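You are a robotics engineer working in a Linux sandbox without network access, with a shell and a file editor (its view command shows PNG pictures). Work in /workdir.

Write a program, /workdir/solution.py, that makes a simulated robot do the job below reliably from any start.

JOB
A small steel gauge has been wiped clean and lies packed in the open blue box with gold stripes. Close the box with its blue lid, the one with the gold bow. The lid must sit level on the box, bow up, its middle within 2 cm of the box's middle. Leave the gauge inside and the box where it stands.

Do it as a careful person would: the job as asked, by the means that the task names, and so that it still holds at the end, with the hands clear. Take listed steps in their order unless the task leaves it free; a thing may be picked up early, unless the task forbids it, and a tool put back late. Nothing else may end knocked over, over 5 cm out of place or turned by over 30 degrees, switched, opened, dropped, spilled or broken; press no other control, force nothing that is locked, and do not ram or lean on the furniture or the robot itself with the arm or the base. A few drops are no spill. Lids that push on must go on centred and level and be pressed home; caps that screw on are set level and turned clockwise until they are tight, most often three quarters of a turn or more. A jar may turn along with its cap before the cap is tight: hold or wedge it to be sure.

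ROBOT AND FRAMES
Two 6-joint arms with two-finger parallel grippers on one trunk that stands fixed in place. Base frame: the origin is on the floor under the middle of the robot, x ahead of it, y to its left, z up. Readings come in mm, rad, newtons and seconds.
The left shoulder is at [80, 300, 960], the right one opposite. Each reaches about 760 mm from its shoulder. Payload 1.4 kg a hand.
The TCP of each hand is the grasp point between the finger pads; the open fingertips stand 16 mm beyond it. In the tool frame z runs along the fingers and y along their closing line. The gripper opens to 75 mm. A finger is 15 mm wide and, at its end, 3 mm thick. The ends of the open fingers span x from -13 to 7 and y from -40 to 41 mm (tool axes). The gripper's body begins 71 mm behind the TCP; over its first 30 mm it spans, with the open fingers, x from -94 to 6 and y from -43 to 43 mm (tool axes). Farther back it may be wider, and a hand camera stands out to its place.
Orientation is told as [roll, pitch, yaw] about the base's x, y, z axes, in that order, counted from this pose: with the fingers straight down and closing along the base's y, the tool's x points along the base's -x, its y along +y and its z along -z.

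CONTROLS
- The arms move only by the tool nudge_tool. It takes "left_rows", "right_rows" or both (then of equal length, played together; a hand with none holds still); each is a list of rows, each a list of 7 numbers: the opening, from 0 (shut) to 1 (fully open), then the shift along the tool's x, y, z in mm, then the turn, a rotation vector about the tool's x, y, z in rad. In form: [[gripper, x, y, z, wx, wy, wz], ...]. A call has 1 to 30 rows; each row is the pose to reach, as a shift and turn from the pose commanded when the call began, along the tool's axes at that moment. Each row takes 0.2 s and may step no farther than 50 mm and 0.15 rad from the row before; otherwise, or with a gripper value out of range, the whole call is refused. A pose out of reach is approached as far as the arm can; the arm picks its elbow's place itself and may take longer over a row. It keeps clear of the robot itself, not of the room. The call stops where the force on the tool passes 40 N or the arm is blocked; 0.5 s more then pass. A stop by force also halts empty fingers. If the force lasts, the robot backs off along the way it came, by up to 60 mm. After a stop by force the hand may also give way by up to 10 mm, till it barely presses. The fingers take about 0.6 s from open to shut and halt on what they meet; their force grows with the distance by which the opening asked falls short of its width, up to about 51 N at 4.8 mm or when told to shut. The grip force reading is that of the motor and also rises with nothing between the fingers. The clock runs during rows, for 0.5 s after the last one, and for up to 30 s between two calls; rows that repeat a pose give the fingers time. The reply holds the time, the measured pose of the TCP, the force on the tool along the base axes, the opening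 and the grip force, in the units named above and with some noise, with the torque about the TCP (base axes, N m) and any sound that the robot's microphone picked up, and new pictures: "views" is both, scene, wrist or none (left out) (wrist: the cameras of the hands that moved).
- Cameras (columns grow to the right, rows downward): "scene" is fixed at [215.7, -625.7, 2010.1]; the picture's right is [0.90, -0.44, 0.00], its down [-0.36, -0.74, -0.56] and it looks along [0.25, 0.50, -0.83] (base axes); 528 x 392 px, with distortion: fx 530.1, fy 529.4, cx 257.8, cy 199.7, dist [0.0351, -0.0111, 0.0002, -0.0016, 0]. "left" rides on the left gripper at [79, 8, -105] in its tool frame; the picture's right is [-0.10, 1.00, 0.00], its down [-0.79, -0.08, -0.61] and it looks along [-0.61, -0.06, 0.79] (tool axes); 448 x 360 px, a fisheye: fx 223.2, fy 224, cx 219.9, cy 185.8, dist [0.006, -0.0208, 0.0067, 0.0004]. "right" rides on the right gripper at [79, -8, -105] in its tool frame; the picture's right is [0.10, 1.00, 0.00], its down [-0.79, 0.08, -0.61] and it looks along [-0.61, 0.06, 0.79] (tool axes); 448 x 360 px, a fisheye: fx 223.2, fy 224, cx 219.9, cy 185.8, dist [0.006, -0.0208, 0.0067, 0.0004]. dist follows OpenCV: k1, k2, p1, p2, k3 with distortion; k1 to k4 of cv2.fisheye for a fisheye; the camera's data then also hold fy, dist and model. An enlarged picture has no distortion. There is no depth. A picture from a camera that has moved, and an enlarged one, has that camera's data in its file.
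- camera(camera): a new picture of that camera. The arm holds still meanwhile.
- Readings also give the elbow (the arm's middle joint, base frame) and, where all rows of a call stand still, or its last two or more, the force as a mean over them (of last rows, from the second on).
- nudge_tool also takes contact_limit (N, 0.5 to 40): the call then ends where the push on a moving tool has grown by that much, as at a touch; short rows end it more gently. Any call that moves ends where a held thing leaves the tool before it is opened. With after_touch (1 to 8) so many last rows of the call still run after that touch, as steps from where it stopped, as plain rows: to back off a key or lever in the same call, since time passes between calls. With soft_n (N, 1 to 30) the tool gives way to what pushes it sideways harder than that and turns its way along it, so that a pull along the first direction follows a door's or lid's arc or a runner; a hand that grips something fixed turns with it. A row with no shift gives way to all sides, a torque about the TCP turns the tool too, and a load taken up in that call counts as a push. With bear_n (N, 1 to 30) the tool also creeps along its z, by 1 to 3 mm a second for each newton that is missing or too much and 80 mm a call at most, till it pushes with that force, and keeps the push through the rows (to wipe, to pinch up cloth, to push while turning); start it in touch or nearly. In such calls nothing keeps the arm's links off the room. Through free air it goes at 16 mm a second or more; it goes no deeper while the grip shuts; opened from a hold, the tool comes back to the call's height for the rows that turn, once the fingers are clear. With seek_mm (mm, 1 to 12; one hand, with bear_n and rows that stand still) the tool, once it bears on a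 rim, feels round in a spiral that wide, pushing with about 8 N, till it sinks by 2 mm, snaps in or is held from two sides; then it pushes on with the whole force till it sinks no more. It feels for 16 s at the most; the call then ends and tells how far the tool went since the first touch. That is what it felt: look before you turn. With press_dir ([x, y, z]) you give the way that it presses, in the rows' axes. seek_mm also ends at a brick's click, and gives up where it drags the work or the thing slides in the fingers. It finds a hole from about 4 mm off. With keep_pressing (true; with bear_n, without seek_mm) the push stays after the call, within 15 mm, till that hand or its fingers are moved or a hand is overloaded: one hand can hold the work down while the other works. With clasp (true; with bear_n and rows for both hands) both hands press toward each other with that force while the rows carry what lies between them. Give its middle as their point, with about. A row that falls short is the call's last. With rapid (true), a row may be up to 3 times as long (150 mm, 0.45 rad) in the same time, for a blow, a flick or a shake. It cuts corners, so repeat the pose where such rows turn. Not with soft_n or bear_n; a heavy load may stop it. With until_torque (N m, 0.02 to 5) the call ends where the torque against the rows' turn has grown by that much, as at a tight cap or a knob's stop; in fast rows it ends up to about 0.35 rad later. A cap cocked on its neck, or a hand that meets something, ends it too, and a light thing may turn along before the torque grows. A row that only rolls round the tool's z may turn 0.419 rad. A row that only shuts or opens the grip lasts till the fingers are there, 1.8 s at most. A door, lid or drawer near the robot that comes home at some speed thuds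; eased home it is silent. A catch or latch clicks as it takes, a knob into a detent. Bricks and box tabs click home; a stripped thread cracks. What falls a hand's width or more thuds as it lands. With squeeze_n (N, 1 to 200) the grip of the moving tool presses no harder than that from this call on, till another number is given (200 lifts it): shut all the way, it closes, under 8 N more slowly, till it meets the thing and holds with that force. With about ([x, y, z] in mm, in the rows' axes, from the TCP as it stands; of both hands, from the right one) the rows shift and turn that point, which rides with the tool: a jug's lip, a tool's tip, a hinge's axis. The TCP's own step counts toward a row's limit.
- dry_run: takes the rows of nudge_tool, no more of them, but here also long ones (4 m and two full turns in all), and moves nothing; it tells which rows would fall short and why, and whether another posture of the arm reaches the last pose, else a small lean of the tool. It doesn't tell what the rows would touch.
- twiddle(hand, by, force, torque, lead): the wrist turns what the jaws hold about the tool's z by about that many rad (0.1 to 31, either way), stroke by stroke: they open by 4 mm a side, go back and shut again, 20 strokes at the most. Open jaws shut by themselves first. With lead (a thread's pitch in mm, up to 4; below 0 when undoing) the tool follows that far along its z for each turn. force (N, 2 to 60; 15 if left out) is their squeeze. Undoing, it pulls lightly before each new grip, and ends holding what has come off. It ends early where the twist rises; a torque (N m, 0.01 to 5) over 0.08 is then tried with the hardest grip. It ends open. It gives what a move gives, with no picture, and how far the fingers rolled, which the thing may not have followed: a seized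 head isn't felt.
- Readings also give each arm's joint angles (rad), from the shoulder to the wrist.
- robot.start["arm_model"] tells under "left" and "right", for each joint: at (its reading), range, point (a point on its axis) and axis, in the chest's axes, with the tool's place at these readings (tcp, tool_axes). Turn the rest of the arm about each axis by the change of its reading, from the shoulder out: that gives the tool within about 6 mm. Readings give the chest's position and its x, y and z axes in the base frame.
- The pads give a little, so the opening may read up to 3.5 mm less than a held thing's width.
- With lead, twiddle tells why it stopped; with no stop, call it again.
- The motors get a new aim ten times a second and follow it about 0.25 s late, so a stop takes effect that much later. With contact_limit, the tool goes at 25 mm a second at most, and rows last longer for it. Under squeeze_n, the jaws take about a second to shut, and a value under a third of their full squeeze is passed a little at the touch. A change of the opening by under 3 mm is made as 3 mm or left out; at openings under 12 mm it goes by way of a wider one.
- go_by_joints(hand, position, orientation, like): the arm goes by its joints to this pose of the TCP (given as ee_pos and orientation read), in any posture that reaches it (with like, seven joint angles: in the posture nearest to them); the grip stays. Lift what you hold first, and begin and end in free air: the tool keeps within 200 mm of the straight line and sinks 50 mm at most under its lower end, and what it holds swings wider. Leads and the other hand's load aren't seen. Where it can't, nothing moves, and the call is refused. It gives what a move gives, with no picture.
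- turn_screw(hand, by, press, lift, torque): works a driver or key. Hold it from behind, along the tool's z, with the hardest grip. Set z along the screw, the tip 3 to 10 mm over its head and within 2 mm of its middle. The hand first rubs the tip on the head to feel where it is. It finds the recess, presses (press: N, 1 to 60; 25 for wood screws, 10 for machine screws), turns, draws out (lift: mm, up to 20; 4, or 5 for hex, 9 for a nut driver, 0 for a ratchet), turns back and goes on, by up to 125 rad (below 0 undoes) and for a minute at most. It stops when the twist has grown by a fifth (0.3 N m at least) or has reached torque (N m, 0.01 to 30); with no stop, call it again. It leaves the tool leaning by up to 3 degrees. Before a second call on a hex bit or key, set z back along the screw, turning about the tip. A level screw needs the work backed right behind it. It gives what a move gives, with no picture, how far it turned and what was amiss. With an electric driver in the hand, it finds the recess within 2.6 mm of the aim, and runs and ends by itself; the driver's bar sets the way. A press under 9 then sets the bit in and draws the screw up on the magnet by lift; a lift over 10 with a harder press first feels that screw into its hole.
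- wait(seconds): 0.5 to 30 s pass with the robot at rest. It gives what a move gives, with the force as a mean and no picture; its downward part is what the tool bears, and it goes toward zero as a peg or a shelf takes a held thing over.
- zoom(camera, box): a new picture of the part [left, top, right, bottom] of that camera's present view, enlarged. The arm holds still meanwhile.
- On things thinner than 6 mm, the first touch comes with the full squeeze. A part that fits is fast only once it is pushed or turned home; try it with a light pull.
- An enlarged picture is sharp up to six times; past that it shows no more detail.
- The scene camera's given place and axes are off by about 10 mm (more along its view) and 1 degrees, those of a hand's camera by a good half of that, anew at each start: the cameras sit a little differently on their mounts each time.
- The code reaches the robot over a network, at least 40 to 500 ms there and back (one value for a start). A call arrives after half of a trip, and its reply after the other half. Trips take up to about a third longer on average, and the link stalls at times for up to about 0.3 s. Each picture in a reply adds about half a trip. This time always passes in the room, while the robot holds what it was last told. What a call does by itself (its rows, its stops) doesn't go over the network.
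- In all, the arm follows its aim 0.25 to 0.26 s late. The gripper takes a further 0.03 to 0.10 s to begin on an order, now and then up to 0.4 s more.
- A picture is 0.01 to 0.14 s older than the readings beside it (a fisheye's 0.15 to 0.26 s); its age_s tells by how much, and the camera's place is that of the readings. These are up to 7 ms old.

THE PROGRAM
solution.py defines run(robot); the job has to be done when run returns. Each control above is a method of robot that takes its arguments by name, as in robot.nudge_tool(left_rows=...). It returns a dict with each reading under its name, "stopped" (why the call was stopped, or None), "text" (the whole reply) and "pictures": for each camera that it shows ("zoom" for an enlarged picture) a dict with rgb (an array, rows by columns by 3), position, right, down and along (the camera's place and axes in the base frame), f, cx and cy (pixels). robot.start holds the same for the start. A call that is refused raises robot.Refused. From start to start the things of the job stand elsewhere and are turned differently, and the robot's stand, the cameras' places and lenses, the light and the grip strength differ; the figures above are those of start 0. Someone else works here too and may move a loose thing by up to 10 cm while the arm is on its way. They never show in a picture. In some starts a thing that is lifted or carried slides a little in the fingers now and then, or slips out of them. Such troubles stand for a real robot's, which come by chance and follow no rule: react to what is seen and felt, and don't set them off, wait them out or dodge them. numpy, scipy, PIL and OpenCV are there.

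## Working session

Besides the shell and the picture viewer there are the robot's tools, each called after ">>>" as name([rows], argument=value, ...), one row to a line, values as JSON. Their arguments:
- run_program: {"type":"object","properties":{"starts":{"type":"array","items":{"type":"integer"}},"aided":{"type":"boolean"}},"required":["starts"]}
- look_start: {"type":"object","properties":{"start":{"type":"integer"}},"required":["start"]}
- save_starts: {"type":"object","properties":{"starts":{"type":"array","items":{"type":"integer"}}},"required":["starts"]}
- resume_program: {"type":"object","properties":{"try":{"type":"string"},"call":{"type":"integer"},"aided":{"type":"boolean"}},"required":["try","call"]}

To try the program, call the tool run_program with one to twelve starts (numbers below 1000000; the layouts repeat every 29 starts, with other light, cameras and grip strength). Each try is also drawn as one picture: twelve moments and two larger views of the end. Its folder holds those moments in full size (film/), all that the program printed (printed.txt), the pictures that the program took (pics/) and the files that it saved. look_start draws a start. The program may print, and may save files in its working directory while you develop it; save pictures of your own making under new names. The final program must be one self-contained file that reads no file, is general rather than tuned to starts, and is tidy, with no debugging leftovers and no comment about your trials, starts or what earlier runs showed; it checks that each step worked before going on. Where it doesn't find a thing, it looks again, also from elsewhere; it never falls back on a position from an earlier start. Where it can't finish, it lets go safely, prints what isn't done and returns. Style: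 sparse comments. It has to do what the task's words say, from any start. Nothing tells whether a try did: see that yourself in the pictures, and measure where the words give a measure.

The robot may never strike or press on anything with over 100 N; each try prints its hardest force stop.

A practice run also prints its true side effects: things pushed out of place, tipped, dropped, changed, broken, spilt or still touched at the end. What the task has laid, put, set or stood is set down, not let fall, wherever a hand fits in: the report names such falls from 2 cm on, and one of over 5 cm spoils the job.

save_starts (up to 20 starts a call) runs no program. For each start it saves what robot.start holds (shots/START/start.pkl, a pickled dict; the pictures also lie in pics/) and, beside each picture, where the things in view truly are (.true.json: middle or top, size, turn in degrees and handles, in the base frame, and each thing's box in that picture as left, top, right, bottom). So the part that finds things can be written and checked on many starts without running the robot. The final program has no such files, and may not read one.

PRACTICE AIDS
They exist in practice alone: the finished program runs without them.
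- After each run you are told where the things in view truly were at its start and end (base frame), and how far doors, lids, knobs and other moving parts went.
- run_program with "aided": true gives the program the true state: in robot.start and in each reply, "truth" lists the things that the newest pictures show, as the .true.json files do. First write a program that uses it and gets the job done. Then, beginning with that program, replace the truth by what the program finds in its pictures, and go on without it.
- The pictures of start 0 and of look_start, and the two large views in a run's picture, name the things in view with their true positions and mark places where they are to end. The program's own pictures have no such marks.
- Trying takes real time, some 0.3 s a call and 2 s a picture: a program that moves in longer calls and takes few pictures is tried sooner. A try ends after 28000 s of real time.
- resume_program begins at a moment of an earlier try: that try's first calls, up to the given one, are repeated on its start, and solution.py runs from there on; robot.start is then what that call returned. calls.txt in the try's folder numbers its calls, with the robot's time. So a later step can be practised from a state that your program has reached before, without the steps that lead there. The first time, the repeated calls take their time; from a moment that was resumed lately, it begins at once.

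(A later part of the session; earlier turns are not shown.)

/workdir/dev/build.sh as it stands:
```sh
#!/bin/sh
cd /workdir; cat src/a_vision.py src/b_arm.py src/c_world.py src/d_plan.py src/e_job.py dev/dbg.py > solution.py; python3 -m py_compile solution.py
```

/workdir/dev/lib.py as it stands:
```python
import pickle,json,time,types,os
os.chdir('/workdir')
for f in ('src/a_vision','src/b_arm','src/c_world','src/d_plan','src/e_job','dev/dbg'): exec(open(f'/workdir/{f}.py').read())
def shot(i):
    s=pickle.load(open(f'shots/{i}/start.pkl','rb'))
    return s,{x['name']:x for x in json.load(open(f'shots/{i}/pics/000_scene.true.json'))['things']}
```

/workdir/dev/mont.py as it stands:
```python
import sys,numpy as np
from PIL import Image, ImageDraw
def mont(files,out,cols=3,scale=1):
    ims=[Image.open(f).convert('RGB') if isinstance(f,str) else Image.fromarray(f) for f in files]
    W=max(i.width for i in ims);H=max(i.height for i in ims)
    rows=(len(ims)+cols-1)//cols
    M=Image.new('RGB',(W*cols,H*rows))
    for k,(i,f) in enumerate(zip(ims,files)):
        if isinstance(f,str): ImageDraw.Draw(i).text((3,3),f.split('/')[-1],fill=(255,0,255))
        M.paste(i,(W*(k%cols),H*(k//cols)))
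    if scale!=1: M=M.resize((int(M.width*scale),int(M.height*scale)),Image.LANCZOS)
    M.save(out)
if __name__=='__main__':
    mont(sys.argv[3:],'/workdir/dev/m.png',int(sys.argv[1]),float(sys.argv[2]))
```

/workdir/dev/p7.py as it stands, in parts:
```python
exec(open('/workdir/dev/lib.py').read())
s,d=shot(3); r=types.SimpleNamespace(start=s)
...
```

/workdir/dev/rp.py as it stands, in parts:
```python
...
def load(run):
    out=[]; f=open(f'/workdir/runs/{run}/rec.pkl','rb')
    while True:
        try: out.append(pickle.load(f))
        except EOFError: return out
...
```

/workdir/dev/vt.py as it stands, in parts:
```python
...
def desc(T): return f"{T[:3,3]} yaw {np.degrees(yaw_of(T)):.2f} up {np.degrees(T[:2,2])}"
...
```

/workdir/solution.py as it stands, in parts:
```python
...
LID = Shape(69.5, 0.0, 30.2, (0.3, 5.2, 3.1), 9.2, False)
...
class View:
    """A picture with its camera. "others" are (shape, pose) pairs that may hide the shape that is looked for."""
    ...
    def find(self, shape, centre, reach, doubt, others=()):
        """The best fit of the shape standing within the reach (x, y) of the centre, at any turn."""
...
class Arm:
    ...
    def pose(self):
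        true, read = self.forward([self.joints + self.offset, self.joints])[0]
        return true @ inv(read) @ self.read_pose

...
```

>>> run_program(starts=[2901,2902,2904,2905,2910,2913,2919,2920,2924,2926])

```text
start 2901: the program ran to its end; ended at 235 s after 119 calls; force stops 0; side effects: none; picture: runs/023_start2901/film.png
truly, at the start (base frame, mm): box lid middle [522.0, -143.0, 926.0], turned -168.0 degrees; gift box middle [513.0, 150.0, 948.0], turned 90.0 degrees; lobe gauge middle [502.0, 150.0, 907.0], turned 90.0 degrees; round-nose pliers middle [637.0, 310.0, 905.0], turned -175.0 degrees; round-nose pliers moving handle middle [659.0, 285.0, 905.0], turned to 5.0 degrees (shut 0.0, open 30.0); flat-nose pliers middle [641.0, 228.0, 905.0], turned 170.0 degrees; flat-nose pliers moving handle middle [651.0, 200.0, 905.0], turned to 5.0 degrees (shut 0.0, open 30.0); resin pendant middle [623.0, -140.0, 902.0], turned 90.0 degrees; resin pendant middle [698.0, -140.0, 902.0], turned 90.0 degrees; resin bear keyring middle [782.0, -260.0, 915.0], turned 83.0 degrees; bead mat middle [713.0, 50.0, 902.0], turned 90.0 degrees; resin pendant middle [773.0, -140.0, 902.0], turned 90.0 degrees; composing table bead cupboard door middle [474.0, 325.0, 485.0], turned to 0.0 degrees (shut 0.0, open 105.0); composing table cord cupboard door middle [474.0, -225.0, 485.0], turned to 0.0 degrees (shut 0.0, open 105.0); weighing dish middle [803.0, 170.0, 914.0], turned 90.0 degrees; star charm middle [779.0, -508.0, 904.0], turned 99.0 degrees
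truly, at the end (base frame, mm): box lid middle [511.0, 151.0, 997.0], turned -180.0 degrees; gift box middle [512.0, 151.0, 948.0], turned 90.0 degrees; round-nose pliers moving handle middle [659.0, 285.0, 905.0], turned to 5.0 degrees (shut 0.0, open 30.0); round-nose pliers middle [637.0, 310.0, 905.0], turned -175.0 degrees; flat-nose pliers middle [641.0, 228.0, 905.0], turned 170.0 degrees; flat-nose pliers moving handle middle [651.0, 200.0, 905.0], turned to 5.0 degrees (shut 0.0, open 30.0); resin pendant middle [623.0, -140.0, 902.0], turned 90.0 degrees; weighing dish middle [803.0, 170.0, 914.0], turned 90.0 degrees; bead mat middle [713.0, 50.0, 902.0], turned 90.0 degrees
truly, parts that move: round-nose pliers moving handle turns from 0 (shut) to 30 (open) degrees: 5 at the start, 5 to 5 on the way, 5 at the end; flat-nose pliers moving handle turns from 0 (shut) to 30 (open) degrees: 5 at the start, 5 to 5 on the way, 5 at the end; composing table bead cupboard door turns from 0 (shut) to 105 (open) degrees: 0 at the start, 0 to 0 on the way, 0 at the end; composing table cord cupboard door turns from 0 (shut) to 105 (open) degrees: 0 at the start, 0 to 0 on the way, 0 at the end; bead scale tare key slides from 0 (shut) to 3 (open) mm: -0 at the start, -0 to -0 on the way, -0 at the end
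Setback: the lid is no longer where it was
Setback: the lid is not in the hand
The box is closed.

start 2902: the program ran to its end; ended at 141 s after 92 calls; force stops 0; side effects: none; picture: runs/023_start2902/film.png
truly, at the start (base frame, mm): box lid middle [535.0, -168.0, 926.0], turned 168.0 degrees; gift box middle [615.0, 150.0, 948.0], turned 90.0 degrees; lobe gauge middle [604.0, 150.0, 907.0], turned 90.0 degrees; round-nose pliers middle [739.0, 310.0, 905.0], turned -175.0 degrees; round-nose pliers moving handle middle [761.0, 285.0, 905.0], turned to 5.0 degrees (shut 0.0, open 30.0); resin pendant middle [725.0, -140.0, 902.0], turned 90.0 degrees; flat-nose pliers middle [743.0, 228.0, 905.0], turned 170.0 degrees; flat-nose pliers moving handle middle [753.0, 200.0, 905.0], turned to 5.0 degrees (shut 0.0, open 30.0); dice keyring middle [776.0, -322.0, 909.0], turned 83.0 degrees; swivel clasp middle [779.0, -384.0, 903.0], turned 84.0 degrees; resin bear keyring middle [782.0, -260.0, 915.0], turned 83.0 degrees; composing table bead cupboard door middle [474.0, 325.0, 485.0], turned to 0.0 degrees (shut 0.0, open 105.0); composing table cord cupboard door middle [474.0, -225.0, 485.0], turned to 0.0 degrees (shut 0.0, open 105.0); flower charm middle [779.0, -446.0, 904.0], turned 89.0 degrees; resin pendant middle [800.0, -140.0, 902.0], turned 90.0 degrees; star charm middle [779.0, -508.0, 904.0], turned 99.0 degrees
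truly, at the end (base frame, mm): box lid middle [615.0, 150.0, 997.0], turned -179.0 degrees; gift box middle [614.0, 151.0, 948.0], turned 91.0 degrees; resin pendant middle [725.0, -140.0, 902.0], turned 90.0 degrees; flat-nose pliers moving handle middle [753.0, 200.0, 905.0], turned to 5.0 degrees (shut 0.0, open 30.0); flat-nose pliers middle [743.0, 228.0, 905.0], turned 170.0 degrees; round-nose pliers moving handle middle [761.0, 285.0, 905.0], turned to 5.0 degrees (shut 0.0, open 30.0); round-nose pliers middle [739.0, 310.0, 905.0], turned -175.0 degrees
truly, parts that move: round-nose pliers moving handle turns from 0 (shut) to 30 (open) degrees: 5 at the start, 5 to 5 on the way, 5 at the end; flat-nose pliers moving handle turns from 0 (shut) to 30 (open) degrees: 5 at the start, 5 to 5 on the way, 5 at the end; composing table bead cupboard door turns from 0 (shut) to 105 (open) degrees: 0 at the start, 0 to 0 on the way, 0 at the end; composing table cord cupboard door turns from 0 (shut) to 105 (open) degrees: 0 at the start, 0 to 0 on the way, 0 at the end; bead scale tare key slides from 0 (shut) to 3 (open) mm: -0 at the start, -0 to -0 on the way, -0 at the end
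The box is closed.

start 2904: the program ran to its end; ended at 125 s after 77 calls; force stops 0; side effects: none; picture: runs/023_start2904/film.png
truly, at the start (base frame, mm): box lid middle [557.0, -78.0, 926.0], turned -94.0 degrees; gift box middle [575.0, 200.0, 948.0], turned 90.0 degrees; lobe gauge middle [564.0, 200.0, 907.0], turned 90.0 degrees; flat-nose pliers moving handle middle [713.0, 250.0, 905.0], turned to 5.0 degrees (shut 0.0, open 30.0); flat-nose pliers middle [703.0, 278.0, 905.0], turned 170.0 degrees; round-nose pliers moving handle middle [721.0, 335.0, 905.0], turned to 5.0 degrees (shut 0.0, open 30.0); round-nose pliers middle [699.0, 360.0, 905.0], turned -175.0 degrees; resin pendant middle [685.0, -90.0, 902.0], turned 90.0 degrees; swivel clasp middle [779.0, -334.0, 903.0], turned 84.0 degrees; dice keyring middle [776.0, -272.0, 909.0], turned 83.0 degrees; flower charm middle [779.0, -396.0, 904.0], turned 89.0 degrees; resin bear keyring middle [782.0, -210.0, 915.0], turned 83.0 degrees; composing table bead cupboard door middle [474.0, 375.0, 485.0], turned to 0.0 degrees (shut 0.0, open 105.0); resin pendant middle [760.0, -90.0, 902.0], turned 90.0 degrees; star charm middle [779.0, -458.0, 904.0], turned 99.0 degrees; composing table cord cupboard door middle [474.0, -175.0, 485.0], turned to 0.0 degrees (shut 0.0, open 105.0)
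truly, at the end (base frame, mm): box lid middle [576.0, 201.0, 997.0], turned 180.0 degrees; gift box middle [575.0, 200.0, 948.0], turned 90.0 degrees; flat-nose pliers moving handle middle [713.0, 250.0, 905.0], turned to 5.0 degrees (shut 0.0, open 30.0); flat-nose pliers middle [703.0, 278.0, 905.0], turned 170.0 degrees; resin pendant middle [685.0, -90.0, 902.0], turned 90.0 degrees; round-nose pliers moving handle middle [721.0, 335.0, 905.0], turned to 5.0 degrees (shut 0.0, open 30.0); round-nose pliers middle [699.0, 360.0, 905.0], turned -175.0 degrees
truly, parts that move: flat-nose pliers moving handle turns from 0 (shut) to 30 (open) degrees: 5 at the start, 5 to 5 on the way, 5 at the end; round-nose pliers moving handle turns from 0 (shut) to 30 (open) degrees: 5 at the start, 5 to 5 on the way, 5 at the end; composing table bead cupboard door turns from 0 (shut) to 105 (open) degrees: 0 at the start, 0 to 0 on the way, 0 at the end; composing table cord cupboard door turns from 0 (shut) to 105 (open) degrees: 0 at the start, 0 to 0 on the way, 0 at the end; bead scale tare key slides from 0 (shut) to 3 (open) mm: -0 at the start, -0 to -0 on the way, -0 at the end
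The box is closed.

start 2905: the program ran to its end; ended at 143 s after 82 calls; force stops 0; side effects: none; picture: runs/023_start2905/film.png
truly, at the start (base frame, mm): box lid middle [598.0, -8.0, 926.0], turned 0.0 degrees; gift box middle [622.0, 150.0, 948.0], turned 90.0 degrees; round-nose pliers middle [746.0, 310.0, 905.0], turned -175.0 degrees; resin pendant middle [732.0, -140.0, 902.0], turned 90.0 degrees; round-nose pliers moving handle middle [768.0, 285.0, 905.0], turned to 5.0 degrees (shut 0.0, open 30.0); flat-nose pliers middle [750.0, 228.0, 905.0], turned 170.0 degrees; flat-nose pliers moving handle middle [760.0, 200.0, 905.0], turned to 5.0 degrees (shut 0.0, open 30.0); composing table bead cupboard door middle [524.0, 325.0, 485.0], turned to 0.0 degrees (shut 0.0, open 105.0); composing table cord cupboard door middle [524.0, -225.0, 485.0], turned to 0.0 degrees (shut 0.0, open 105.0); resin pendant middle [807.0, -140.0, 902.0], turned 90.0 degrees; dice keyring middle [826.0, -322.0, 909.0], turned 83.0 degrees
truly, at the end (base frame, mm): box lid middle [623.0, 151.0, 997.0], turned 0.0 degrees; gift box middle [622.0, 150.0, 948.0], turned 90.0 degrees; flat-nose pliers moving handle middle [760.0, 200.0, 905.0], turned to 5.0 degrees (shut 0.0, open 30.0); resin pendant middle [732.0, -140.0, 902.0], turned 90.0 degrees; flat-nose pliers middle [750.0, 228.0, 905.0], turned 170.0 degrees; round-nose pliers moving handle middle [768.0, 285.0, 905.0], turned to 5.0 degrees (shut 0.0, open 30.0); round-nose pliers middle [746.0, 310.0, 905.0], turned -175.0 degrees
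truly, parts that move: round-nose pliers moving handle turns from 0 (shut) to 30 (open) degrees: 5 at the start, 5 to 5 on the way, 5 at the end; flat-nose pliers moving handle turns from 0 (shut) to 30 (open) degrees: 5 at the start, 5 to 5 on the way, 5 at the end; composing table bead cupboard door turns from 0 (shut) to 105 (open) degrees: 0 at the start, 0 to 0 on the way, 0 at the end; composing table cord cupboard door turns from 0 (shut) to 105 (open) degrees: 0 at the start, 0 to 0 on the way, 0 at the end; bead scale tare key slides from 0 (shut) to 3 (open) mm: -0 at the start, -0 to -0 on the way, -0 at the end
The box is closed.

start 2910: the program ran to its end; ended at 153 s after 84 calls; force stops 0; side effects: none; picture: runs/023_start2910/film.png
truly, at the start (base frame, mm): box lid middle [593.0, -109.0, 926.0], turned 21.0 degrees; gift box middle [648.0, 100.0, 948.0], turned 90.0 degrees; lobe gauge middle [637.0, 100.0, 907.0], turned 90.0 degrees; resin pendant middle [758.0, -190.0, 902.0], turned 90.0 degrees; round-nose pliers middle [772.0, 260.0, 905.0], turned -175.0 degrees; round-nose pliers moving handle middle [794.0, 235.0, 905.0], turned to 5.0 degrees (shut 0.0, open 30.0); flat-nose pliers middle [776.0, 178.0, 905.0], turned 170.0 degrees; flat-nose pliers moving handle middle [786.0, 150.0, 905.0], turned to 5.0 degrees (shut 0.0, open 30.0); composing table cord cupboard door middle [524.0, -275.0, 485.0], turned to 0.0 degrees (shut 0.0, open 105.0); composing table bead cupboard door middle [524.0, 275.0, 485.0], turned to 0.0 degrees (shut 0.0, open 105.0)
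truly, at the end (base frame, mm): box lid middle [648.0, 101.0, 997.0], turned -1.0 degrees; gift box middle [648.0, 100.0, 948.0], turned 90.0 degrees
truly, parts that move: round-nose pliers moving handle turns from 0 (shut) to 30 (open) degrees: 5 at the start, 5 to 5 on the way, 5 at the end; flat-nose pliers moving handle turns from 0 (shut) to 30 (open) degrees: 5 at the start, 5 to 5 on the way, 5 at the end; composing table cord cupboard door turns from 0 (shut) to 105 (open) degrees: 0 at the start, 0 to 0 on the way, 0 at the end; composing table bead cupboard door turns from 0 (shut) to 105 (open) degrees: 0 at the start, 0 to 0 on the way, 0 at the end; bead scale tare key slides from 0 (shut) to 3 (open) mm: -0 at the start, -0 to -0 on the way, -0 at the end
The box is closed.

start 2913: the program ran to its end; ended at 172 s after 110 calls; force stops 0; side effects: none; picture: runs/023_start2913/film.png
truly, at the start (base frame, mm): box lid middle [629.0, -59.0, 926.0], turned -144.0 degrees; gift box middle [676.0, 150.0, 948.0], turned 90.0 degrees; lobe gauge middle [665.0, 150.0, 907.0], turned 90.0 degrees; resin pendant middle [786.0, -140.0, 902.0], turned 90.0 degrees; composing table bead cupboard door middle [524.0, 325.0, 485.0], turned to 0.0 degrees (shut 0.0, open 105.0); round-nose pliers middle [800.0, 310.0, 905.0], turned -175.0 degrees; round-nose pliers moving handle middle [822.0, 285.0, 905.0], turned to 5.0 degrees (shut 0.0, open 30.0); composing table cord cupboard door middle [524.0, -225.0, 485.0], turned to 0.0 degrees (shut 0.0, open 105.0); flat-nose pliers moving handle middle [814.0, 200.0, 905.0], turned to 5.0 degrees (shut 0.0, open 30.0); flat-nose pliers middle [804.0, 228.0, 905.0], turned 170.0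 degrees; dice keyring middle [826.0, -322.0, 909.0], turned 83.0 degrees
truly, at the end (base frame, mm): box lid middle [677.0, 149.0, 997.0], turned 179.0 degrees; gift box middle [676.0, 150.0, 948.0], turned 90.0 degrees
truly, parts that move: composing table bead cupboard door turns from 0 (shut) to 105 (open) degrees: 0 at the start, 0 to 0 on the way, 0 at the end; round-nose pliers moving handle turns from 0 (shut) to 30 (open) degrees: 5 at the start, 5 to 5 on the way, 5 at the end; composing table cord cupboard door turns from 0 (shut) to 105 (open) degrees: 0 at the start, 0 to 0 on the way, 0 at the end; flat-nose pliers moving handle turns from 0 (shut) to 30 (open) degrees: 5 at the start, 5 to 5 on the way, 5 at the end; bead scale tare key slides from 0 (shut) to 3 (open) mm: -0 at the start, -0 to -0 on the way, -0 at the end
Setback: the lid is no longer where it was
The box is closed.

start 2919: the program ran to its end; ended at 132 s after 80 calls; force stops 0; side effects: none; picture: runs/023_start2919/film.png
truly, at the start (base frame, mm): box lid middle [509.0, -163.0, 926.0], turned -169.0 degrees; gift box middle [562.0, 150.0, 948.0], turned 90.0 degrees; lobe gauge middle [551.0, 150.0, 907.0], turned 90.0 degrees; round-nose pliers middle [686.0, 310.0, 905.0], turned -175.0 degrees; round-nose pliers moving handle middle [708.0, 285.0, 905.0], turned to 5.0 degrees (shut 0.0, open 30.0); flat-nose pliers middle [690.0, 228.0, 905.0], turned 170.0 degrees; flat-nose pliers moving handle middle [700.0, 200.0, 905.0], turned to 5.0 degrees (shut 0.0, open 30.0); resin pendant middle [672.0, -140.0, 902.0], turned 90.0 degrees; composing table bead cupboard door middle [474.0, 325.0, 485.0], turned to 0.0 degrees (shut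 0.0, open 105.0); composing table cord cupboard door middle [474.0, -225.0, 485.0], turned to 0.0 degrees (shut 0.0, open 105.0); bead mat middle [762.0, 50.0, 902.0], turned 90.0 degrees
truly, at the end (base frame, mm): box lid middle [562.0, 150.0, 997.0], turned -180.0 degrees; gift box middle [562.0, 150.0, 948.0], turned 90.0 degrees; resin pendant middle [672.0, -140.0, 902.0], turned 90.0 degrees; flat-nose pliers moving handle middle [700.0, 200.0, 905.0], turned to 5.0 degrees (shut 0.0, open 30.0); flat-nose pliers middle [690.0, 228.0, 905.0], turned 170.0 degrees; round-nose pliers moving handle middle [708.0, 285.0, 905.0], turned to 5.0 degrees (shut 0.0, open 30.0); round-nose pliers middle [686.0, 310.0, 905.0], turned -175.0 degrees; resin pendant middle [747.0, -140.0, 902.0], turned 90.0 degrees
truly, parts that move: round-nose pliers moving handle turns from 0 (shut) to 30 (open) degrees: 5 at the start, 5 to 5 on the way, 5 at the end; flat-nose pliers moving handle turns from 0 (shut) to 30 (open) degrees: 5 at the start, 5 to 5 on the way, 5 at the end; composing table bead cupboard door turns from 0 (shut) to 105 (open) degrees: 0 at the start, 0 to 0 on the way, 0 at the end; composing table cord cupboard door turns from 0 (shut) to 105 (open) degrees: 0 at the start, 0 to 0 on the way, 0 at the end; bead scale tare key slides from 0 (shut) to 3 (open) mm: -0 at the start, -0 to -0 on the way, -0 at the end
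The box is closed.

start 2920: the program ran to its end; ended at 133 s after 88 calls; force stops 0; side effects: none; picture: runs/023_start2920/film.png
truly, at the start (base frame, mm): box lid middle [611.0, -238.0, 926.0], turned -60.0 degrees; gift box middle [634.0, 100.0, 948.0], turned 90.0 degrees; resin pendant middle [744.0, -190.0, 902.0], turned 90.0 degrees; round-nose pliers middle [758.0, 260.0, 905.0], turned -175.0 degrees; round-nose pliers moving handle middle [780.0, 235.0, 905.0], turned to 5.0 degrees (shut 0.0, open 30.0); flat-nose pliers middle [762.0, 178.0, 905.0], turned 170.0 degrees; resin bear keyring middle [782.0, -310.0, 915.0], turned 83.0 degrees; flat-nose pliers moving handle middle [772.0, 150.0, 905.0], turned to 5.0 degrees (shut 0.0, open 30.0); dice keyring middle [776.0, -372.0, 909.0], turned 83.0 degrees; composing table cord cupboard door middle [474.0, -275.0, 485.0], turned to 0.0 degrees (shut 0.0, open 105.0); composing table bead cupboard door middle [474.0, 275.0, 485.0], turned to 0.0 degrees (shut 0.0, open 105.0); swivel clasp middle [779.0, -434.0, 903.0], turned 84.0 degrees; resin pendant middle [819.0, -190.0, 902.0], turned 90.0 degrees; flower charm middle [779.0, -496.0, 904.0], turned 89.0 degrees
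truly, at the end (base frame, mm): box lid middle [635.0, 100.0, 997.0], turned 0.0 degrees; gift box middle [634.0, 100.0, 948.0], turned 90.0 degrees; resin pendant middle [744.0, -190.0, 902.0], turned 90.0 degrees
truly, parts that move: round-nose pliers moving handle turns from 0 (shut) to 30 (open) degrees: 5 at the start, 5 to 5 on the way, 5 at the end; flat-nose pliers moving handle turns from 0 (shut) to 30 (open) degrees: 5 at the start, 5 to 5 on the way, 5 at the end; composing table cord cupboard door turns from 0 (shut) to 105 (open) degrees: 0 at the start, 0 to 0 on the way, 0 at the end; composing table bead cupboard door turns from 0 (shut) to 105 (open) degrees: 0 at the start, 0 to 0 on the way, 0 at the end; bead scale tare key slides from 0 (shut) to 3 (open) mm: -0 at the start, -0 to -0 on the way, -0 at the end
The box is closed.

start 2924: the program ran to its end; ended at 187 s after 99 calls; force stops 0; side effects: none; picture: runs/023_start2924/film.png
truly, at the start (base frame, mm): box lid middle [644.0, 35.0, 926.0], turned 92.0 degrees; gift box middle [633.0, 200.0, 948.0], turned 90.0 degrees; lobe gauge middle [622.0, 200.0, 907.0], turned 90.0 degrees; flat-nose pliers moving handle middle [771.0, 250.0, 905.0], turned to 5.0 degrees (shut 0.0, open 30.0); flat-nose pliers middle [761.0, 278.0, 905.0], turned 170.0 degrees; round-nose pliers moving handle middle [779.0, 335.0, 905.0], turned to 5.0 degrees (shut 0.0, open 30.0); round-nose pliers middle [757.0, 360.0, 905.0], turned -175.0 degrees; swivel clasp middle [779.0, -334.0, 903.0], turned 84.0 degrees; dice keyring middle [776.0, -272.0, 909.0], turned 83.0 degrees; resin pendant middle [743.0, -90.0, 902.0], turned 90.0 degrees; flower charm middle [779.0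, -396.0, 904.0], turned 89.0 degrees; composing table bead cupboard door middle [474.0, 375.0, 485.0], turned to 0.0 degrees (shut 0.0, open 105.0); resin bear keyring middle [782.0, -210.0, 915.0], turned 83.0 degrees; composing table cord cupboard door middle [474.0, -175.0, 485.0], turned to 0.0 degrees (shut 0.0, open 105.0); star charm middle [779.0, -458.0, 904.0], turned 99.0 degrees
truly, at the end (base frame, mm): box lid middle [633.0, 208.0, 997.0], turned -2.0 degrees; gift box middle [634.0, 208.0, 948.0], turned 89.0 degrees; resin pendant middle [743.0, -90.0, 902.0], turned 90.0 degrees
truly, parts that move: flat-nose pliers moving handle turns from 0 (shut) to 30 (open) degrees: 5 at the start, 5 to 5 on the way, 5 at the end; round-nose pliers moving handle turns from 0 (shut) to 30 (open) degrees: 5 at the start, 5 to 5 on the way, 5 at the end; composing table bead cupboard door turns from 0 (shut) to 105 (open) degrees: 0 at the start, 0 to 0 on the way, 0 at the end; composing table cord cupboard door turns from 0 (shut) to 105 (open) degrees: 0 at the start, 0 to 0 on the way, 0 at the end; bead scale tare key slides from 0 (shut) to 3 (open) mm: -0 at the start, -0 to -0 on the way, -0 at the end
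Setback: the right arm was stopped: stopped in row 1 (right hand): the held thing left the tool; the commanded pose is now the measured one
The box is closed.

start 2926: the program ran to its end; ended at 112 s after 60 calls; force stops 0; side effects: none; picture: runs/023_start2926/film.png
truly, at the start (base frame, mm): box lid middle [618.0, -96.0, 926.0], turned 128.0 degrees; gift box middle [680.0, 184.0, 948.0], turned 90.0 degrees; dice keyring middle [776.0, -322.0, 909.0], turned 83.0 degrees; swivel clasp middle [779.0, -384.0, 903.0], turned 84.0 degrees; resin bear keyring middle [782.0, -260.0, 915.0], turned 83.0 degrees; composing table bead cupboard door middle [474.0, 325.0, 485.0], turned to 0.0 degrees (shut 0.0, open 105.0); composing table cord cupboard door middle [474.0, -225.0, 485.0], turned to 0.0 degrees (shut 0.0, open 105.0); flower charm middle [779.0, -446.0, 904.0], turned 89.0 degrees; flat-nose pliers moving handle middle [818.0, 234.0, 905.0], turned to 5.0 degrees (shut 0.0, open 30.0); round-nose pliers moving handle middle [826.0, 319.0, 905.0], turned to 5.0 degrees (shut 0.0, open 30.0); flat-nose pliers middle [808.0, 262.0, 905.0], turned 170.0 degrees; round-nose pliers middle [804.0, 344.0, 905.0], turned -175.0 degrees; resin pendant middle [790.0, -106.0, 902.0], turned 90.0 degrees; star charm middle [779.0, -508.0, 904.0], turned 99.0 degrees
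truly, at the end (base frame, mm): box lid middle [681.0, 184.0, 997.0], turned 180.0 degrees; gift box middle [680.0, 184.0, 948.0], turned 90.0 degrees
truly, parts that move: composing table bead cupboard door turns from 0 (shut) to 105 (open) degrees: 0 at the start, 0 to 0 on the way, 0 at the end; composing table cord cupboard door turns from 0 (shut) to 105 (open) degrees: 0 at the start, 0 to 0 on the way, 0 at the end; flat-nose pliers moving handle turns from 0 (shut) to 30 (open) degrees: 5 at the start, 5 to 5 on the way, 5 at the end; round-nose pliers moving handle turns from 0 (shut) to 30 (open) degrees: 5 at the start, 5 to 5 on the way, 5 at the end
The box is closed.
```

```bash
cd /workdir; md5sum solution.py dev/final_023.py; ls runs | grep 023; for s in 2901 2913 2924; do echo == $s; cat runs/023_start$s/printed.txt; done; awk '{printf "%s:%s:%s ", $1,$2,substr($4,1,4)}' runs/023_start2901/calls.txt; echo; ls runs/023_start2901/pics/*.png | xargs -n1 basename | sed 's/.png//' | tr '\n' ' '
```

```text
933e59bf2ef4ad40f006d0aa8dd77b28  solution.py
933e59bf2ef4ad40f006d0aa8dd77b28  dev/final_023.py
023_start2901
023_start2902
023_start2904
023_start2905
023_start2910
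023_start2913
023_start2919
023_start2920
023_start2924
023_start2926
== 2901
Setback: the lid is no longer where it was
Setback: the lid is not in the hand
The box is closed.
== 2913
Setback: the lid is no longer where it was
The box is closed.
== 2924
Setback: the right arm was stopped: stopped in row 1 (right hand): the held thing left the tool; the commanded pose is now the measured one
The box is closed.
1:3.2:nudg 2:6.5:nudg 3:7.0:came 4:7.7:came 5:8.4:came 6:14.8:nudg 7:15.3:came 8:18.3:nudg 9:19.8:nudg 10:20.2:came 11:22.7:nudg 12:24.1:nudg 13:25.5:nudg 14:26.9:nudg 15:27.2:came 16:31.7:nudg 17:32.1:came 18:34.5:nudg 19:36.2:nudg 20:36.7:came 21:40.4:nudg 22:40.8:came 23:43.4:nudg 24:44.9:nudg 25:46.7:nudg 26:49.5:nudg 27:52.2:nudg 28:52.7:came 29:53.3:came 30:54.0:came 31:61.6:nudg 32:62.0:came 33:65.4:nudg 34:67.2:nudg 35:67.7:came 36:68.3:came 37:69.0:came 38:77.7:nudg 39:78.1:came 40:80.0:nudg 41:81.3:nudg 42:82.4:nudg 43:83.5:nudg 44:84.0:came 45:85.5:nudg 46:86.7:nudg 47:87.8:nudg 48:88.9:nudg 49:90.2:nudg 50:90.6:came 51:92.0:nudg 52:93.2:nudg 53:94.3:nudg 54:95.6:nudg 55:99.7:nudg 56:101.0:nudg 57:102.8:nudg 58:106.1:nudg 59:107.3:nudg 60:108.4:nudg 61:111.0:nudg 62:113.4:nudg 63:113.8:came 64:114.5:came 65:115.1:came 66:133.2:nudg 67:133.7:came 68:138.6:nudg 69:140.6:nudg 70:141.9:nudg 71:142.4:came 72:144.8:nudg 73:145.3:came 74:149.2:nudg 75:149.7:came 76:151.8:nudg 77:153.1:nudg 78:153.5:came 79:154.2:came 80:154.9:zoom 81:155.6:zoom 82:160.6:nudg 83:162.3:nudg 84:162.7:came 85:163.4:zoom 86:164.1:zoom 87:168.6:nudg 88:170.2:nudg 89:174.3:nudg 90:174.8:came 91:175.4:zoom 92:176.0:zoom 93:182.2:nudg 94:182.6:came 95:183.2:zoom 96:183.9:zoom 97:189.3:nudg 98:189.8:came 99:190.4:zoom 100:191.1:zoom 101:196.6:nudg 102:197.0:came 103:197.7:zoom 104:198.4:zoom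 105:203.1:nudg 106:203.5:came 107:204.3:zoom 108:205.0:zoom 109:208.5:nudg 110:210.2:nudg 111:214.6:nudg 112:215.0:zoom 113:215.7:came 114:216.3:zoom 115:229.4:nudg 116:233.3:nudg 117:233.7:came 118:234.3:came 119:235.0:came 
000_left 000_right 000_scene 004_scene 005_left 006_right 009_right 012_right 019_right 022_right 025_right 028_right 036_scene 037_left 038_right 041_left 045_scene 046_left 047_right 050_left 056_left 063_left 080_scene 081_left 082_right 085_left 090_left 092_left 095_left 098_left 099_left 100_zoom 101_zoom 105_left 106_zoom 107_zoom 112_left 113_zoom 114_zoom 117_left 118_zoom 119_zoom 121_left 122_zoom 123_zoom 126_left 127_zoom 128_zoom 130_left 131_zoom 132_zoom 137_zoom 138_left 139_zoom 143_scene 144_left 145_right 
```

View /workdir/runs/023_start2901/film.png

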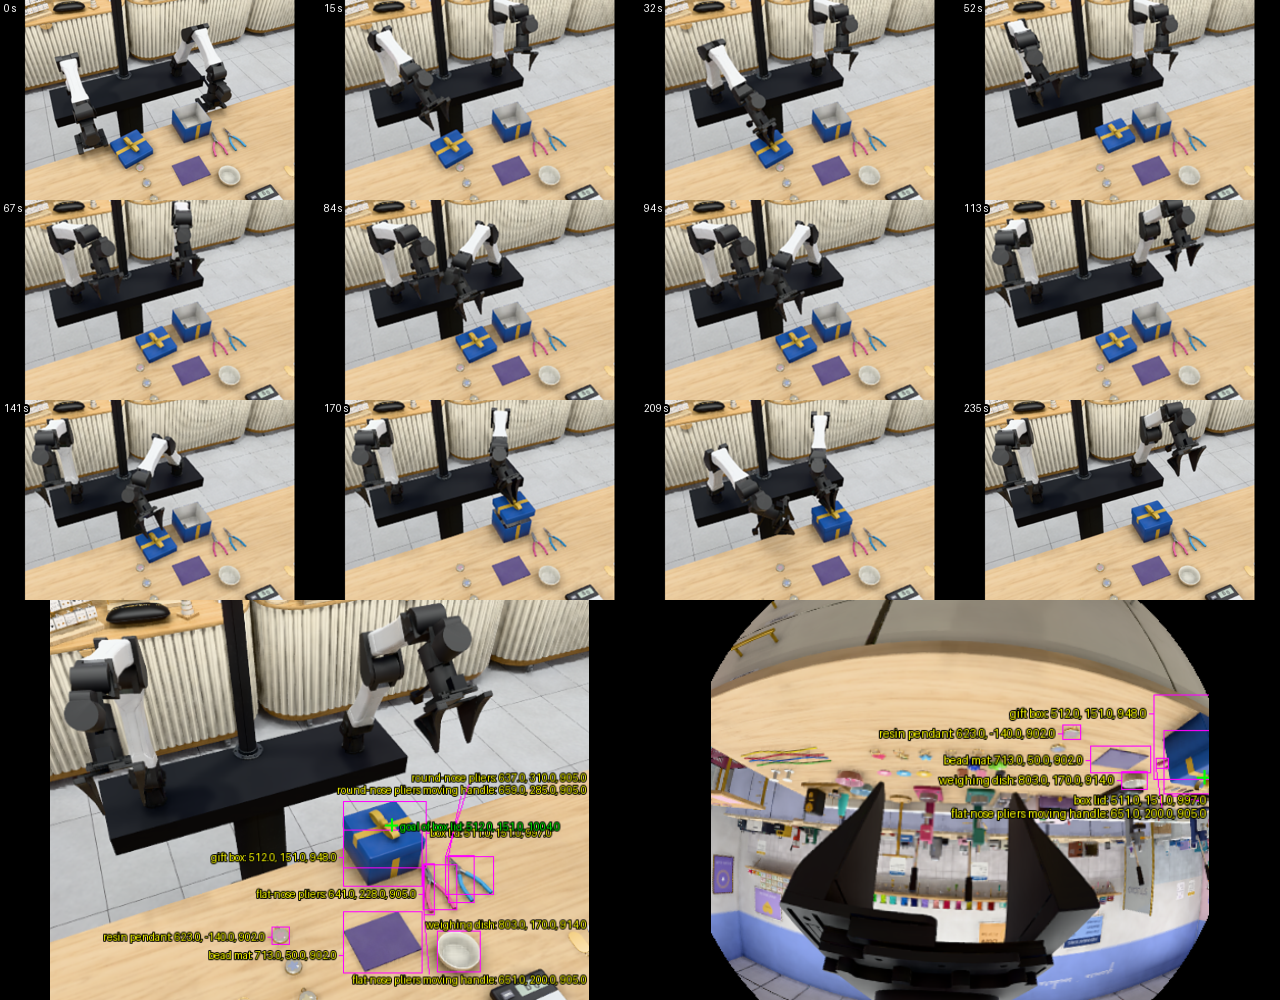

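```bash
cd /workdir; python3 - <<'P'
import sys; sys.path.insert(0,'dev')
from mont import mont
mont([f'runs/023_start2901/pics/{n}_left.png' for n in ('000','037','041','050','056','063')],'dev/m.png',3,.9)
P
sh dev/build.sh
```

```text
(no output)
```

View /workdir/dev/m.png

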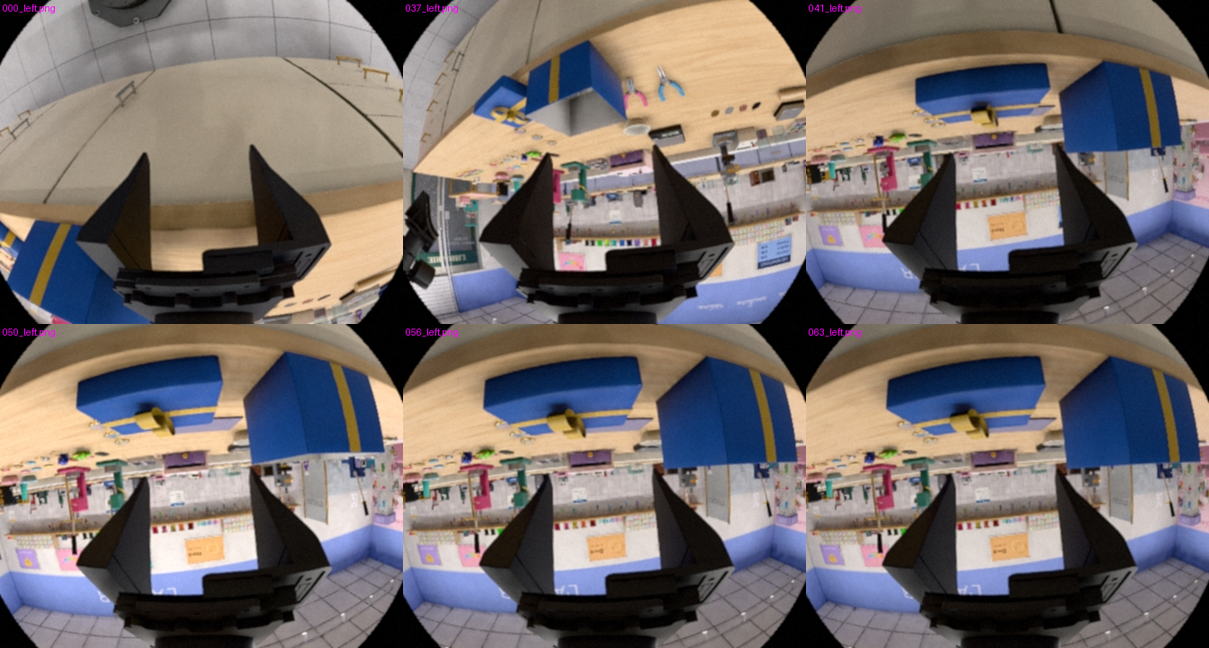

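>>> run_program(starts=[2901,2913], aided=true)

```text
start 2901: the program ran to its end; ended at 154 s after 77 calls; force stops 0; side effects: none; picture: runs/024_start2901/film.png
truly, at the start (base frame, mm): box lid middle [522.0, -143.0, 926.0], turned -168.0 degrees; gift box middle [513.0, 150.0, 948.0], turned 90.0 degrees; lobe gauge middle [502.0, 150.0, 907.0], turned 90.0 degrees; round-nose pliers middle [637.0, 310.0, 905.0], turned -175.0 degrees; round-nose pliers moving handle middle [659.0, 285.0, 905.0], turned to 5.0 degrees (shut 0.0, open 30.0); flat-nose pliers middle [641.0, 228.0, 905.0], turned 170.0 degrees; flat-nose pliers moving handle middle [651.0, 200.0, 905.0], turned to 5.0 degrees (shut 0.0, open 30.0); resin pendant middle [623.0, -140.0, 902.0], turned 90.0 degrees; resin pendant middle [698.0, -140.0, 902.0], turned 90.0 degrees; resin bear keyring middle [782.0, -260.0, 915.0], turned 83.0 degrees; bead mat middle [713.0, 50.0, 902.0], turned 90.0 degrees; resin pendant middle [773.0, -140.0, 902.0], turned 90.0 degrees; composing table bead cupboard door middle [474.0, 325.0, 485.0], turned to 0.0 degrees (shut 0.0, open 105.0); composing table cord cupboard door middle [474.0, -225.0, 485.0], turned to 0.0 degrees (shut 0.0, open 105.0); weighing dish middle [803.0, 170.0, 914.0], turned 90.0 degrees; star charm middle [779.0, -508.0, 904.0], turned 99.0 degrees
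truly, at the end (base frame, mm): box lid middle [512.0, 151.0, 997.0], turned 180.0 degrees; gift box middle [513.0, 150.0, 948.0], turned 90.0 degrees; resin pendant middle [623.0, -140.0, 902.0], turned 90.0 degrees; flat-nose pliers moving handle middle [651.0, 200.0, 905.0], turned to 5.0 degrees (shut 0.0, open 30.0); flat-nose pliers middle [641.0, 228.0, 905.0], turned 170.0 degrees; round-nose pliers moving handle middle [659.0, 285.0, 905.0], turned to 5.0 degrees (shut 0.0, open 30.0); round-nose pliers middle [637.0, 310.0, 905.0], turned -175.0 degrees; resin pendant middle [698.0, -140.0, 902.0], turned 90.0 degrees
truly, parts that move: round-nose pliers moving handle turns from 0 (shut) to 30 (open) degrees: 5 at the start, 5 to 5 on the way, 5 at the end; flat-nose pliers moving handle turns from 0 (shut) to 30 (open) degrees: 5 at the start, 5 to 5 on the way, 5 at the end; composing table bead cupboard door turns from 0 (shut) to 105 (open) degrees: 0 at the start, 0 to 0 on the way, 0 at the end; composing table cord cupboard door turns from 0 (shut) to 105 (open) degrees: 0 at the start, 0 to 0 on the way, 0 at the end; bead scale tare key slides from 0 (shut) to 3 (open) mm: -0 at the start, -0 to -0 on the way, -0 at the end
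The box is closed.

start 2913: the program ran to its end; ended at 133 s after 83 calls; force stops 0; side effects: none; picture: runs/024_start2913/film.png
truly, at the start (base frame, mm): box lid middle [629.0, -59.0, 926.0], turned -144.0 degrees; gift box middle [676.0, 150.0, 948.0], turned 90.0 degrees; lobe gauge middle [665.0, 150.0, 907.0], turned 90.0 degrees; resin pendant middle [786.0, -140.0, 902.0], turned 90.0 degrees; composing table bead cupboard door middle [524.0, 325.0, 485.0], turned to 0.0 degrees (shut 0.0, open 105.0); round-nose pliers middle [800.0, 310.0, 905.0], turned -175.0 degrees; round-nose pliers moving handle middle [822.0, 285.0, 905.0], turned to 5.0 degrees (shut 0.0, open 30.0); composing table cord cupboard door middle [524.0, -225.0, 485.0], turned to 0.0 degrees (shut 0.0, open 105.0); flat-nose pliers moving handle middle [814.0, 200.0, 905.0], turned to 5.0 degrees (shut 0.0, open 30.0); flat-nose pliers middle [804.0, 228.0, 905.0], turned 170.0 degrees; dice keyring middle [826.0, -322.0, 909.0], turned 83.0 degrees
truly, at the end (base frame, mm): box lid middle [676.0, 150.0, 997.0], turned 179.0 degrees; gift box middle [676.0, 150.0, 948.0], turned 90.0 degrees
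truly, parts that move: composing table bead cupboard door turns from 0 (shut) to 105 (open) degrees: 0 at the start, 0 to 0 on the way, 0 at the end; round-nose pliers moving handle turns from 0 (shut) to 30 (open) degrees: 5 at the start, 5 to 5 on the way, 5 at the end; composing table cord cupboard door turns from 0 (shut) to 105 (open) degrees: 0 at the start, 0 to 0 on the way, 0 at the end; flat-nose pliers moving handle turns from 0 (shut) to 30 (open) degrees: 5 at the start, 5 to 5 on the way, 5 at the end; bead scale tare key slides from 0 (shut) to 3 (open) mm: -0 at the start, -0 to -0 on the way, -0 at the end
The box is closed.
```

```bash
cd /workdir; cp dev/final_023.py solution.py; ls runs/023_start2901; sed -n 38,44p runs/023_start2901/calls.txt; cat > dev/q1.py <<'P'
exec(open('/workdir/dev/lib.py').read())
from PIL import Image
import sys
def pic(run,n):
    j=json.load(open(f'runs/{run}/pics/{n}.json')); j['rgb']=np.array(Image.open(f'runs/{run}/pics/{n}.png').convert('RGB')); return j
run='023_start2901'
print({k:v for k,v in pic(run,'041_left').items() if k!='rgb'})
for n in ('041_left','050_left','056_left','063_left','085_left','090_left','092_left'):
    p=pic(run,n); v=View(p)
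    f=v.find(LID,np.array([520,-30,900.]),(80,80),np.array([40,40,50,.12,.12,.3]))
    print(n,'eye',v.eye,'along',v.pose[:3,2].round(2)*100,f'| {f.support:.2f}',desc(f.pose))
P
python3 dev/q1.py; sh dev/s.sh 024_start2901 150 | grep -E "calib|take|grasp|t=" | head -9; grep -E "calib|offsets" runs/024_start2901/dbg.txt | sed -n '1,5p;$p'
```

```text
calls.txt
film
film.png
pics
printed.txt
solution.py
38 77.7 s nudge_tool
39 78.1 s camera
40 80.0 s nudge_tool
41 81.3 s nudge_tool
42 82.4 s nudge_tool
43 83.5 s nudge_tool
44 84.0 s camera
{'position': [293.2, -58.0, 992.3], 'right': [-0.1903, 0.9783, 0.0826], 'down': [-0.0815, -0.0996, 0.9917], 'along': [0.9783, 0.1821, 0.0987], 'f': 223.2, 'cx': 219.9, 'cy': 185.8, 'fy': 224.0, 'dist': [0.006, -0.0208, 0.0067, 0.0004], 'model': 'fisheye', 'age_s': 0.215}
041_left eye [293.2 -58.  992.3] along [98. 18. 10.] | 0.61 [562.1 -40.8 898.7] yaw 88.8 up [5.8 5.5]
050_left eye [ 320.2  -26.8 1011.1] along [98. 16.  9.] | 0.87 [553.  -29.6 907.6] yaw 9.4 up [-1.1  1. ]
056_left eye [ 331.2  -35.9 1000.8] along [98. 17. 10.] | 0.87 [553.4 -28.1 907.5] yaw 9.7 up [-1.1  1. ]
063_left eye [ 331.4  -36.  1000.8] along [98. 17. 10.] | 0.87 [553.3 -28.2 907.5] yaw 9.8 up [-1.1  1. ]
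085_left eye [ 404.1   11.  1102.4] along [99. 11.  5.] | 0.70 [551.3 -34.7 901.7] yaw 9.7 up [0.2 1.3]
090_left eye [392.1 -66.8 952.1] along [96. 22. 17.] | 0.86 [548.6 -33.  906.8] yaw 9.9 up [-1.1  1.2]
092_left eye [409.4 -66.2 929.7] along [96. 22. 17.] | 0.96 [548.1 -34.4 903.6] yaw 10.0 up [1.1 1.6]
 t=7 box [513.8 147.6 997.3] rel [8.3 -292.2 -98. ] yaw 11.6 up [0. -0.] || box 513,150 y90 rel 9,-293,-97 y-168 t0
take right cost 0.00 lean 54 skew -0 x -5
  grasp [-2.3 -0.3 47.4] [6.7 -54.2 -0.2] 17.1 rl.90 rl.88 rl.87 rl.86
  grasp [-2.2 -0.3 47.4] [6.9 -54.2 -0.2] 17.1 rl.85
  grasp [-2.5 0. 47.5] [6.9 -54.1 -0.1] 17.1 rl.84
 t=50 box [513.9 148.3 997.5] rel [-20.5 -171.8 -97. ] yaw 5.3 up [0.2 -0.1] || box 513,150 y90 rel -20,-172,-97 y-175 t0
take left cost 0.01 lean 57 skew -0 x -5
  grasp [-4.8 -0.5 46.3] [6.8 -57.9 -0.2] 16.8 ll.85 ll.87 ll.80 ll.78
  grasp [-4.8 -0.1 46.2] [6.3 -57.5 -1. ] 16.8 ll.79
calibrate True [  82.     8.  -106.6]
calibrate True [  83.    -3.6 -103.8]
     offsets [ 0.  -1.4 -0.3 -0.2 -2.2 -2.7] [-0.3  0.  -0.2 -0.   1.2  0.6]
     offsets [-0.2 -1.3 -0.4 -0.1 -2.4 -3.1] [ 0.1 -0.1 -0.3  0.1  1.3  0.6]
     offsets [-0.3  0.1  0.1 -1.7 -2.9 -4. ] [-0.2  0.4 -0.9  0.1  1.3  0.4]
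     offsets [-0.4 -0.6  0.3 -1.8 -3.4 -4.1] [-0.1  0.5 -1.3  0.7  1.7  0.7]
```

```bash
cd /workdir; cat > solution.py <<'P'
def run(robot):
    def show(r):
        print({k: r[k] for k in ("clock", "stopped", "left_ee_pos", "right_ee_pos")}, "\n   ", r["text"].split("clock")[0][:500])
    show(robot.start)
    rows = [[1, 0, 0, 8 * k, 0, 0, 0] for k in range(1, 7)]
    print(robot.dry_run(left_rows=rows)["text"][:600])
    r = robot.nudge_tool(left_rows=rows); show(r); print(sorted(r))
    show(robot.nudge_tool(left_rows=[[1, 0, 0, 0, 0, 0, 0]] * 2))
    show(robot.nudge_tool(right_rows=[[1, 0, -20 * k, 0, 0, 0, 0] for k in range(1, 7)]))
    show(robot.nudge_tool(left_rows=[[1, 0, 0, 0, 0, 0, 0]] * 2))
    show(robot.nudge_tool(left_rows=rows[:4]))
P
```

```text
(no output)
```

>>> resume_program(try="023_start2901", call=41)

```text
start 2901: the program ran to its end; ended at 91 s after 6 calls; force stops 0; side effects: none; picture: runs/025_start2901/film.png
truly, at the start (base frame, mm): box lid middle [522.0, -143.0, 926.0], turned -168.0 degrees; gift box middle [513.0, 150.0, 948.0], turned 90.0 degrees; lobe gauge middle [502.0, 150.0, 907.0], turned 90.0 degrees; round-nose pliers middle [637.0, 310.0, 905.0], turned -175.0 degrees; round-nose pliers moving handle middle [659.0, 285.0, 905.0], turned to 5.0 degrees (shut 0.0, open 30.0); flat-nose pliers middle [641.0, 228.0, 905.0], turned 170.0 degrees; flat-nose pliers moving handle middle [651.0, 200.0, 905.0], turned to 5.0 degrees (shut 0.0, open 30.0); resin pendant middle [623.0, -140.0, 902.0], turned 90.0 degrees; resin pendant middle [698.0, -140.0, 902.0], turned 90.0 degrees; resin bear keyring middle [782.0, -260.0, 915.0], turned 83.0 degrees; bead mat middle [713.0, 50.0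, 902.0], turned 90.0 degrees; resin pendant middle [773.0, -140.0, 902.0], turned 90.0 degrees; composing table bead cupboard door middle [474.0, 325.0, 485.0], turned to 0.0 degrees (shut 0.0, open 105.0); composing table cord cupboard door middle [474.0, -225.0, 485.0], turned to 0.0 degrees (shut 0.0, open 105.0); weighing dish middle [803.0, 170.0, 914.0], turned 90.0 degrees; star charm middle [779.0, -508.0, 904.0], turned 99.0 degrees
truly, at the end (base frame, mm): box lid middle [541.0, -35.0, 926.0], turned -174.0 degrees; gift box middle [513.0, 150.0, 948.0], turned 90.0 degrees; lobe gauge middle [502.0, 150.0, 907.0], turned 90.0 degrees; resin pendant middle [623.0, -140.0, 902.0], turned 90.0 degrees; bead mat middle [713.0, 50.0, 902.0], turned 90.0 degrees; resin pendant middle [698.0, -140.0, 902.0], turned 90.0 degrees; flat-nose pliers moving handle middle [651.0, 200.0, 905.0], turned to 5.0 degrees (shut 0.0, open 30.0); flat-nose pliers middle [641.0, 228.0, 905.0], turned 170.0 degrees; resin pendant middle [773.0, -140.0, 902.0], turned 90.0 degrees; round-nose pliers moving handle middle [659.0, 285.0, 905.0], turned to 5.0 degrees (shut 0.0, open 30.0); weighing dish middle [803.0, 170.0, 914.0], turned 90.0 degrees; round-nose pliers middle [637.0, 310.0, 905.0], turned -175.0 degrees; resin bear keyring middle [782.0, -260.0, 915.0], turned 83.0 degrees; dice keyring middle [776.0, -322.0, 909.0], turned 83.0 degrees; bead scale tare key middle [917.0, 200.0, 926.0], slid to -0.0 (shut 0.0, open 3.0)
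truly, parts that move: round-nose pliers moving handle turns from 0 (shut) to 30 (open) degrees: 5 at the start, 5 to 5 on the way, 5 at the end; flat-nose pliers moving handle turns from 0 (shut) to 30 (open) degrees: 5 at the start, 5 to 5 on the way, 5 at the end; composing table bead cupboard door turns from 0 (shut) to 105 (open) degrees: 0 at the start, 0 to 0 on the way, 0 at the end; composing table cord cupboard door turns from 0 (shut) to 105 (open) degrees: 0 at the start, 0 to 0 on the way, 0 at the end; bead scale tare key slides from 0 (shut) to 3 (open) mm: -0 at the start, -0 to -0 on the way, -0 at the end
{'clock': 81.3, 'stopped': None, 'left_ee_pos': [460.4, -13.7, 1012.3], 'right_ee_pos': [377.5, -178.0, 1129.4]} 
    
every row is in reach
{'clock': 83.8, 'stopped': None, 'left_ee_pos': [501.8, -3.5, 990.7], 'right_ee_pos': [377.5, -178.0, 1129.4]} 
    
['chest axes', 'chest position', 'clock', "left joints allow a turn about the tool's z of", 'left_ee_pos', 'left_elbow', 'left_finger_force', 'left_force', 'left_grip_width', 'left_joint angles', 'left_orientation', 'left_wrist_torque', 'pictures', 'right_ee_pos', 'right_elbow', 'right_finger_force', 'right_force', 'right_grip_width', 'right_joint angles', 'right_orientation', 'right_wrist_torque', 'stopped', 'text']
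{'clock': 85.1, 'stopped': None, 'left_ee_pos': [502.0, -3.3, 990.5], 'right_ee_pos': [377.5, -178.0, 1129.5]} 
    
{'clock': 87.3, 'stopped': None, 'left_ee_pos': [502.1, -3.3, 990.5], 'right_ee_pos': [391.1, -296.5, 1126.3]} 
    
{'clock': 88.6, 'stopped': None, 'left_ee_pos': [502.1, -3.2, 990.5], 'right_ee_pos': [391.1, -296.6, 1126.3]} 
    
{'clock': 90.4, 'stopped': None, 'left_ee_pos': [528.0, 2.5, 972.0], 'right_ee_pos': [391.1, -296.7, 1126.3]}
```

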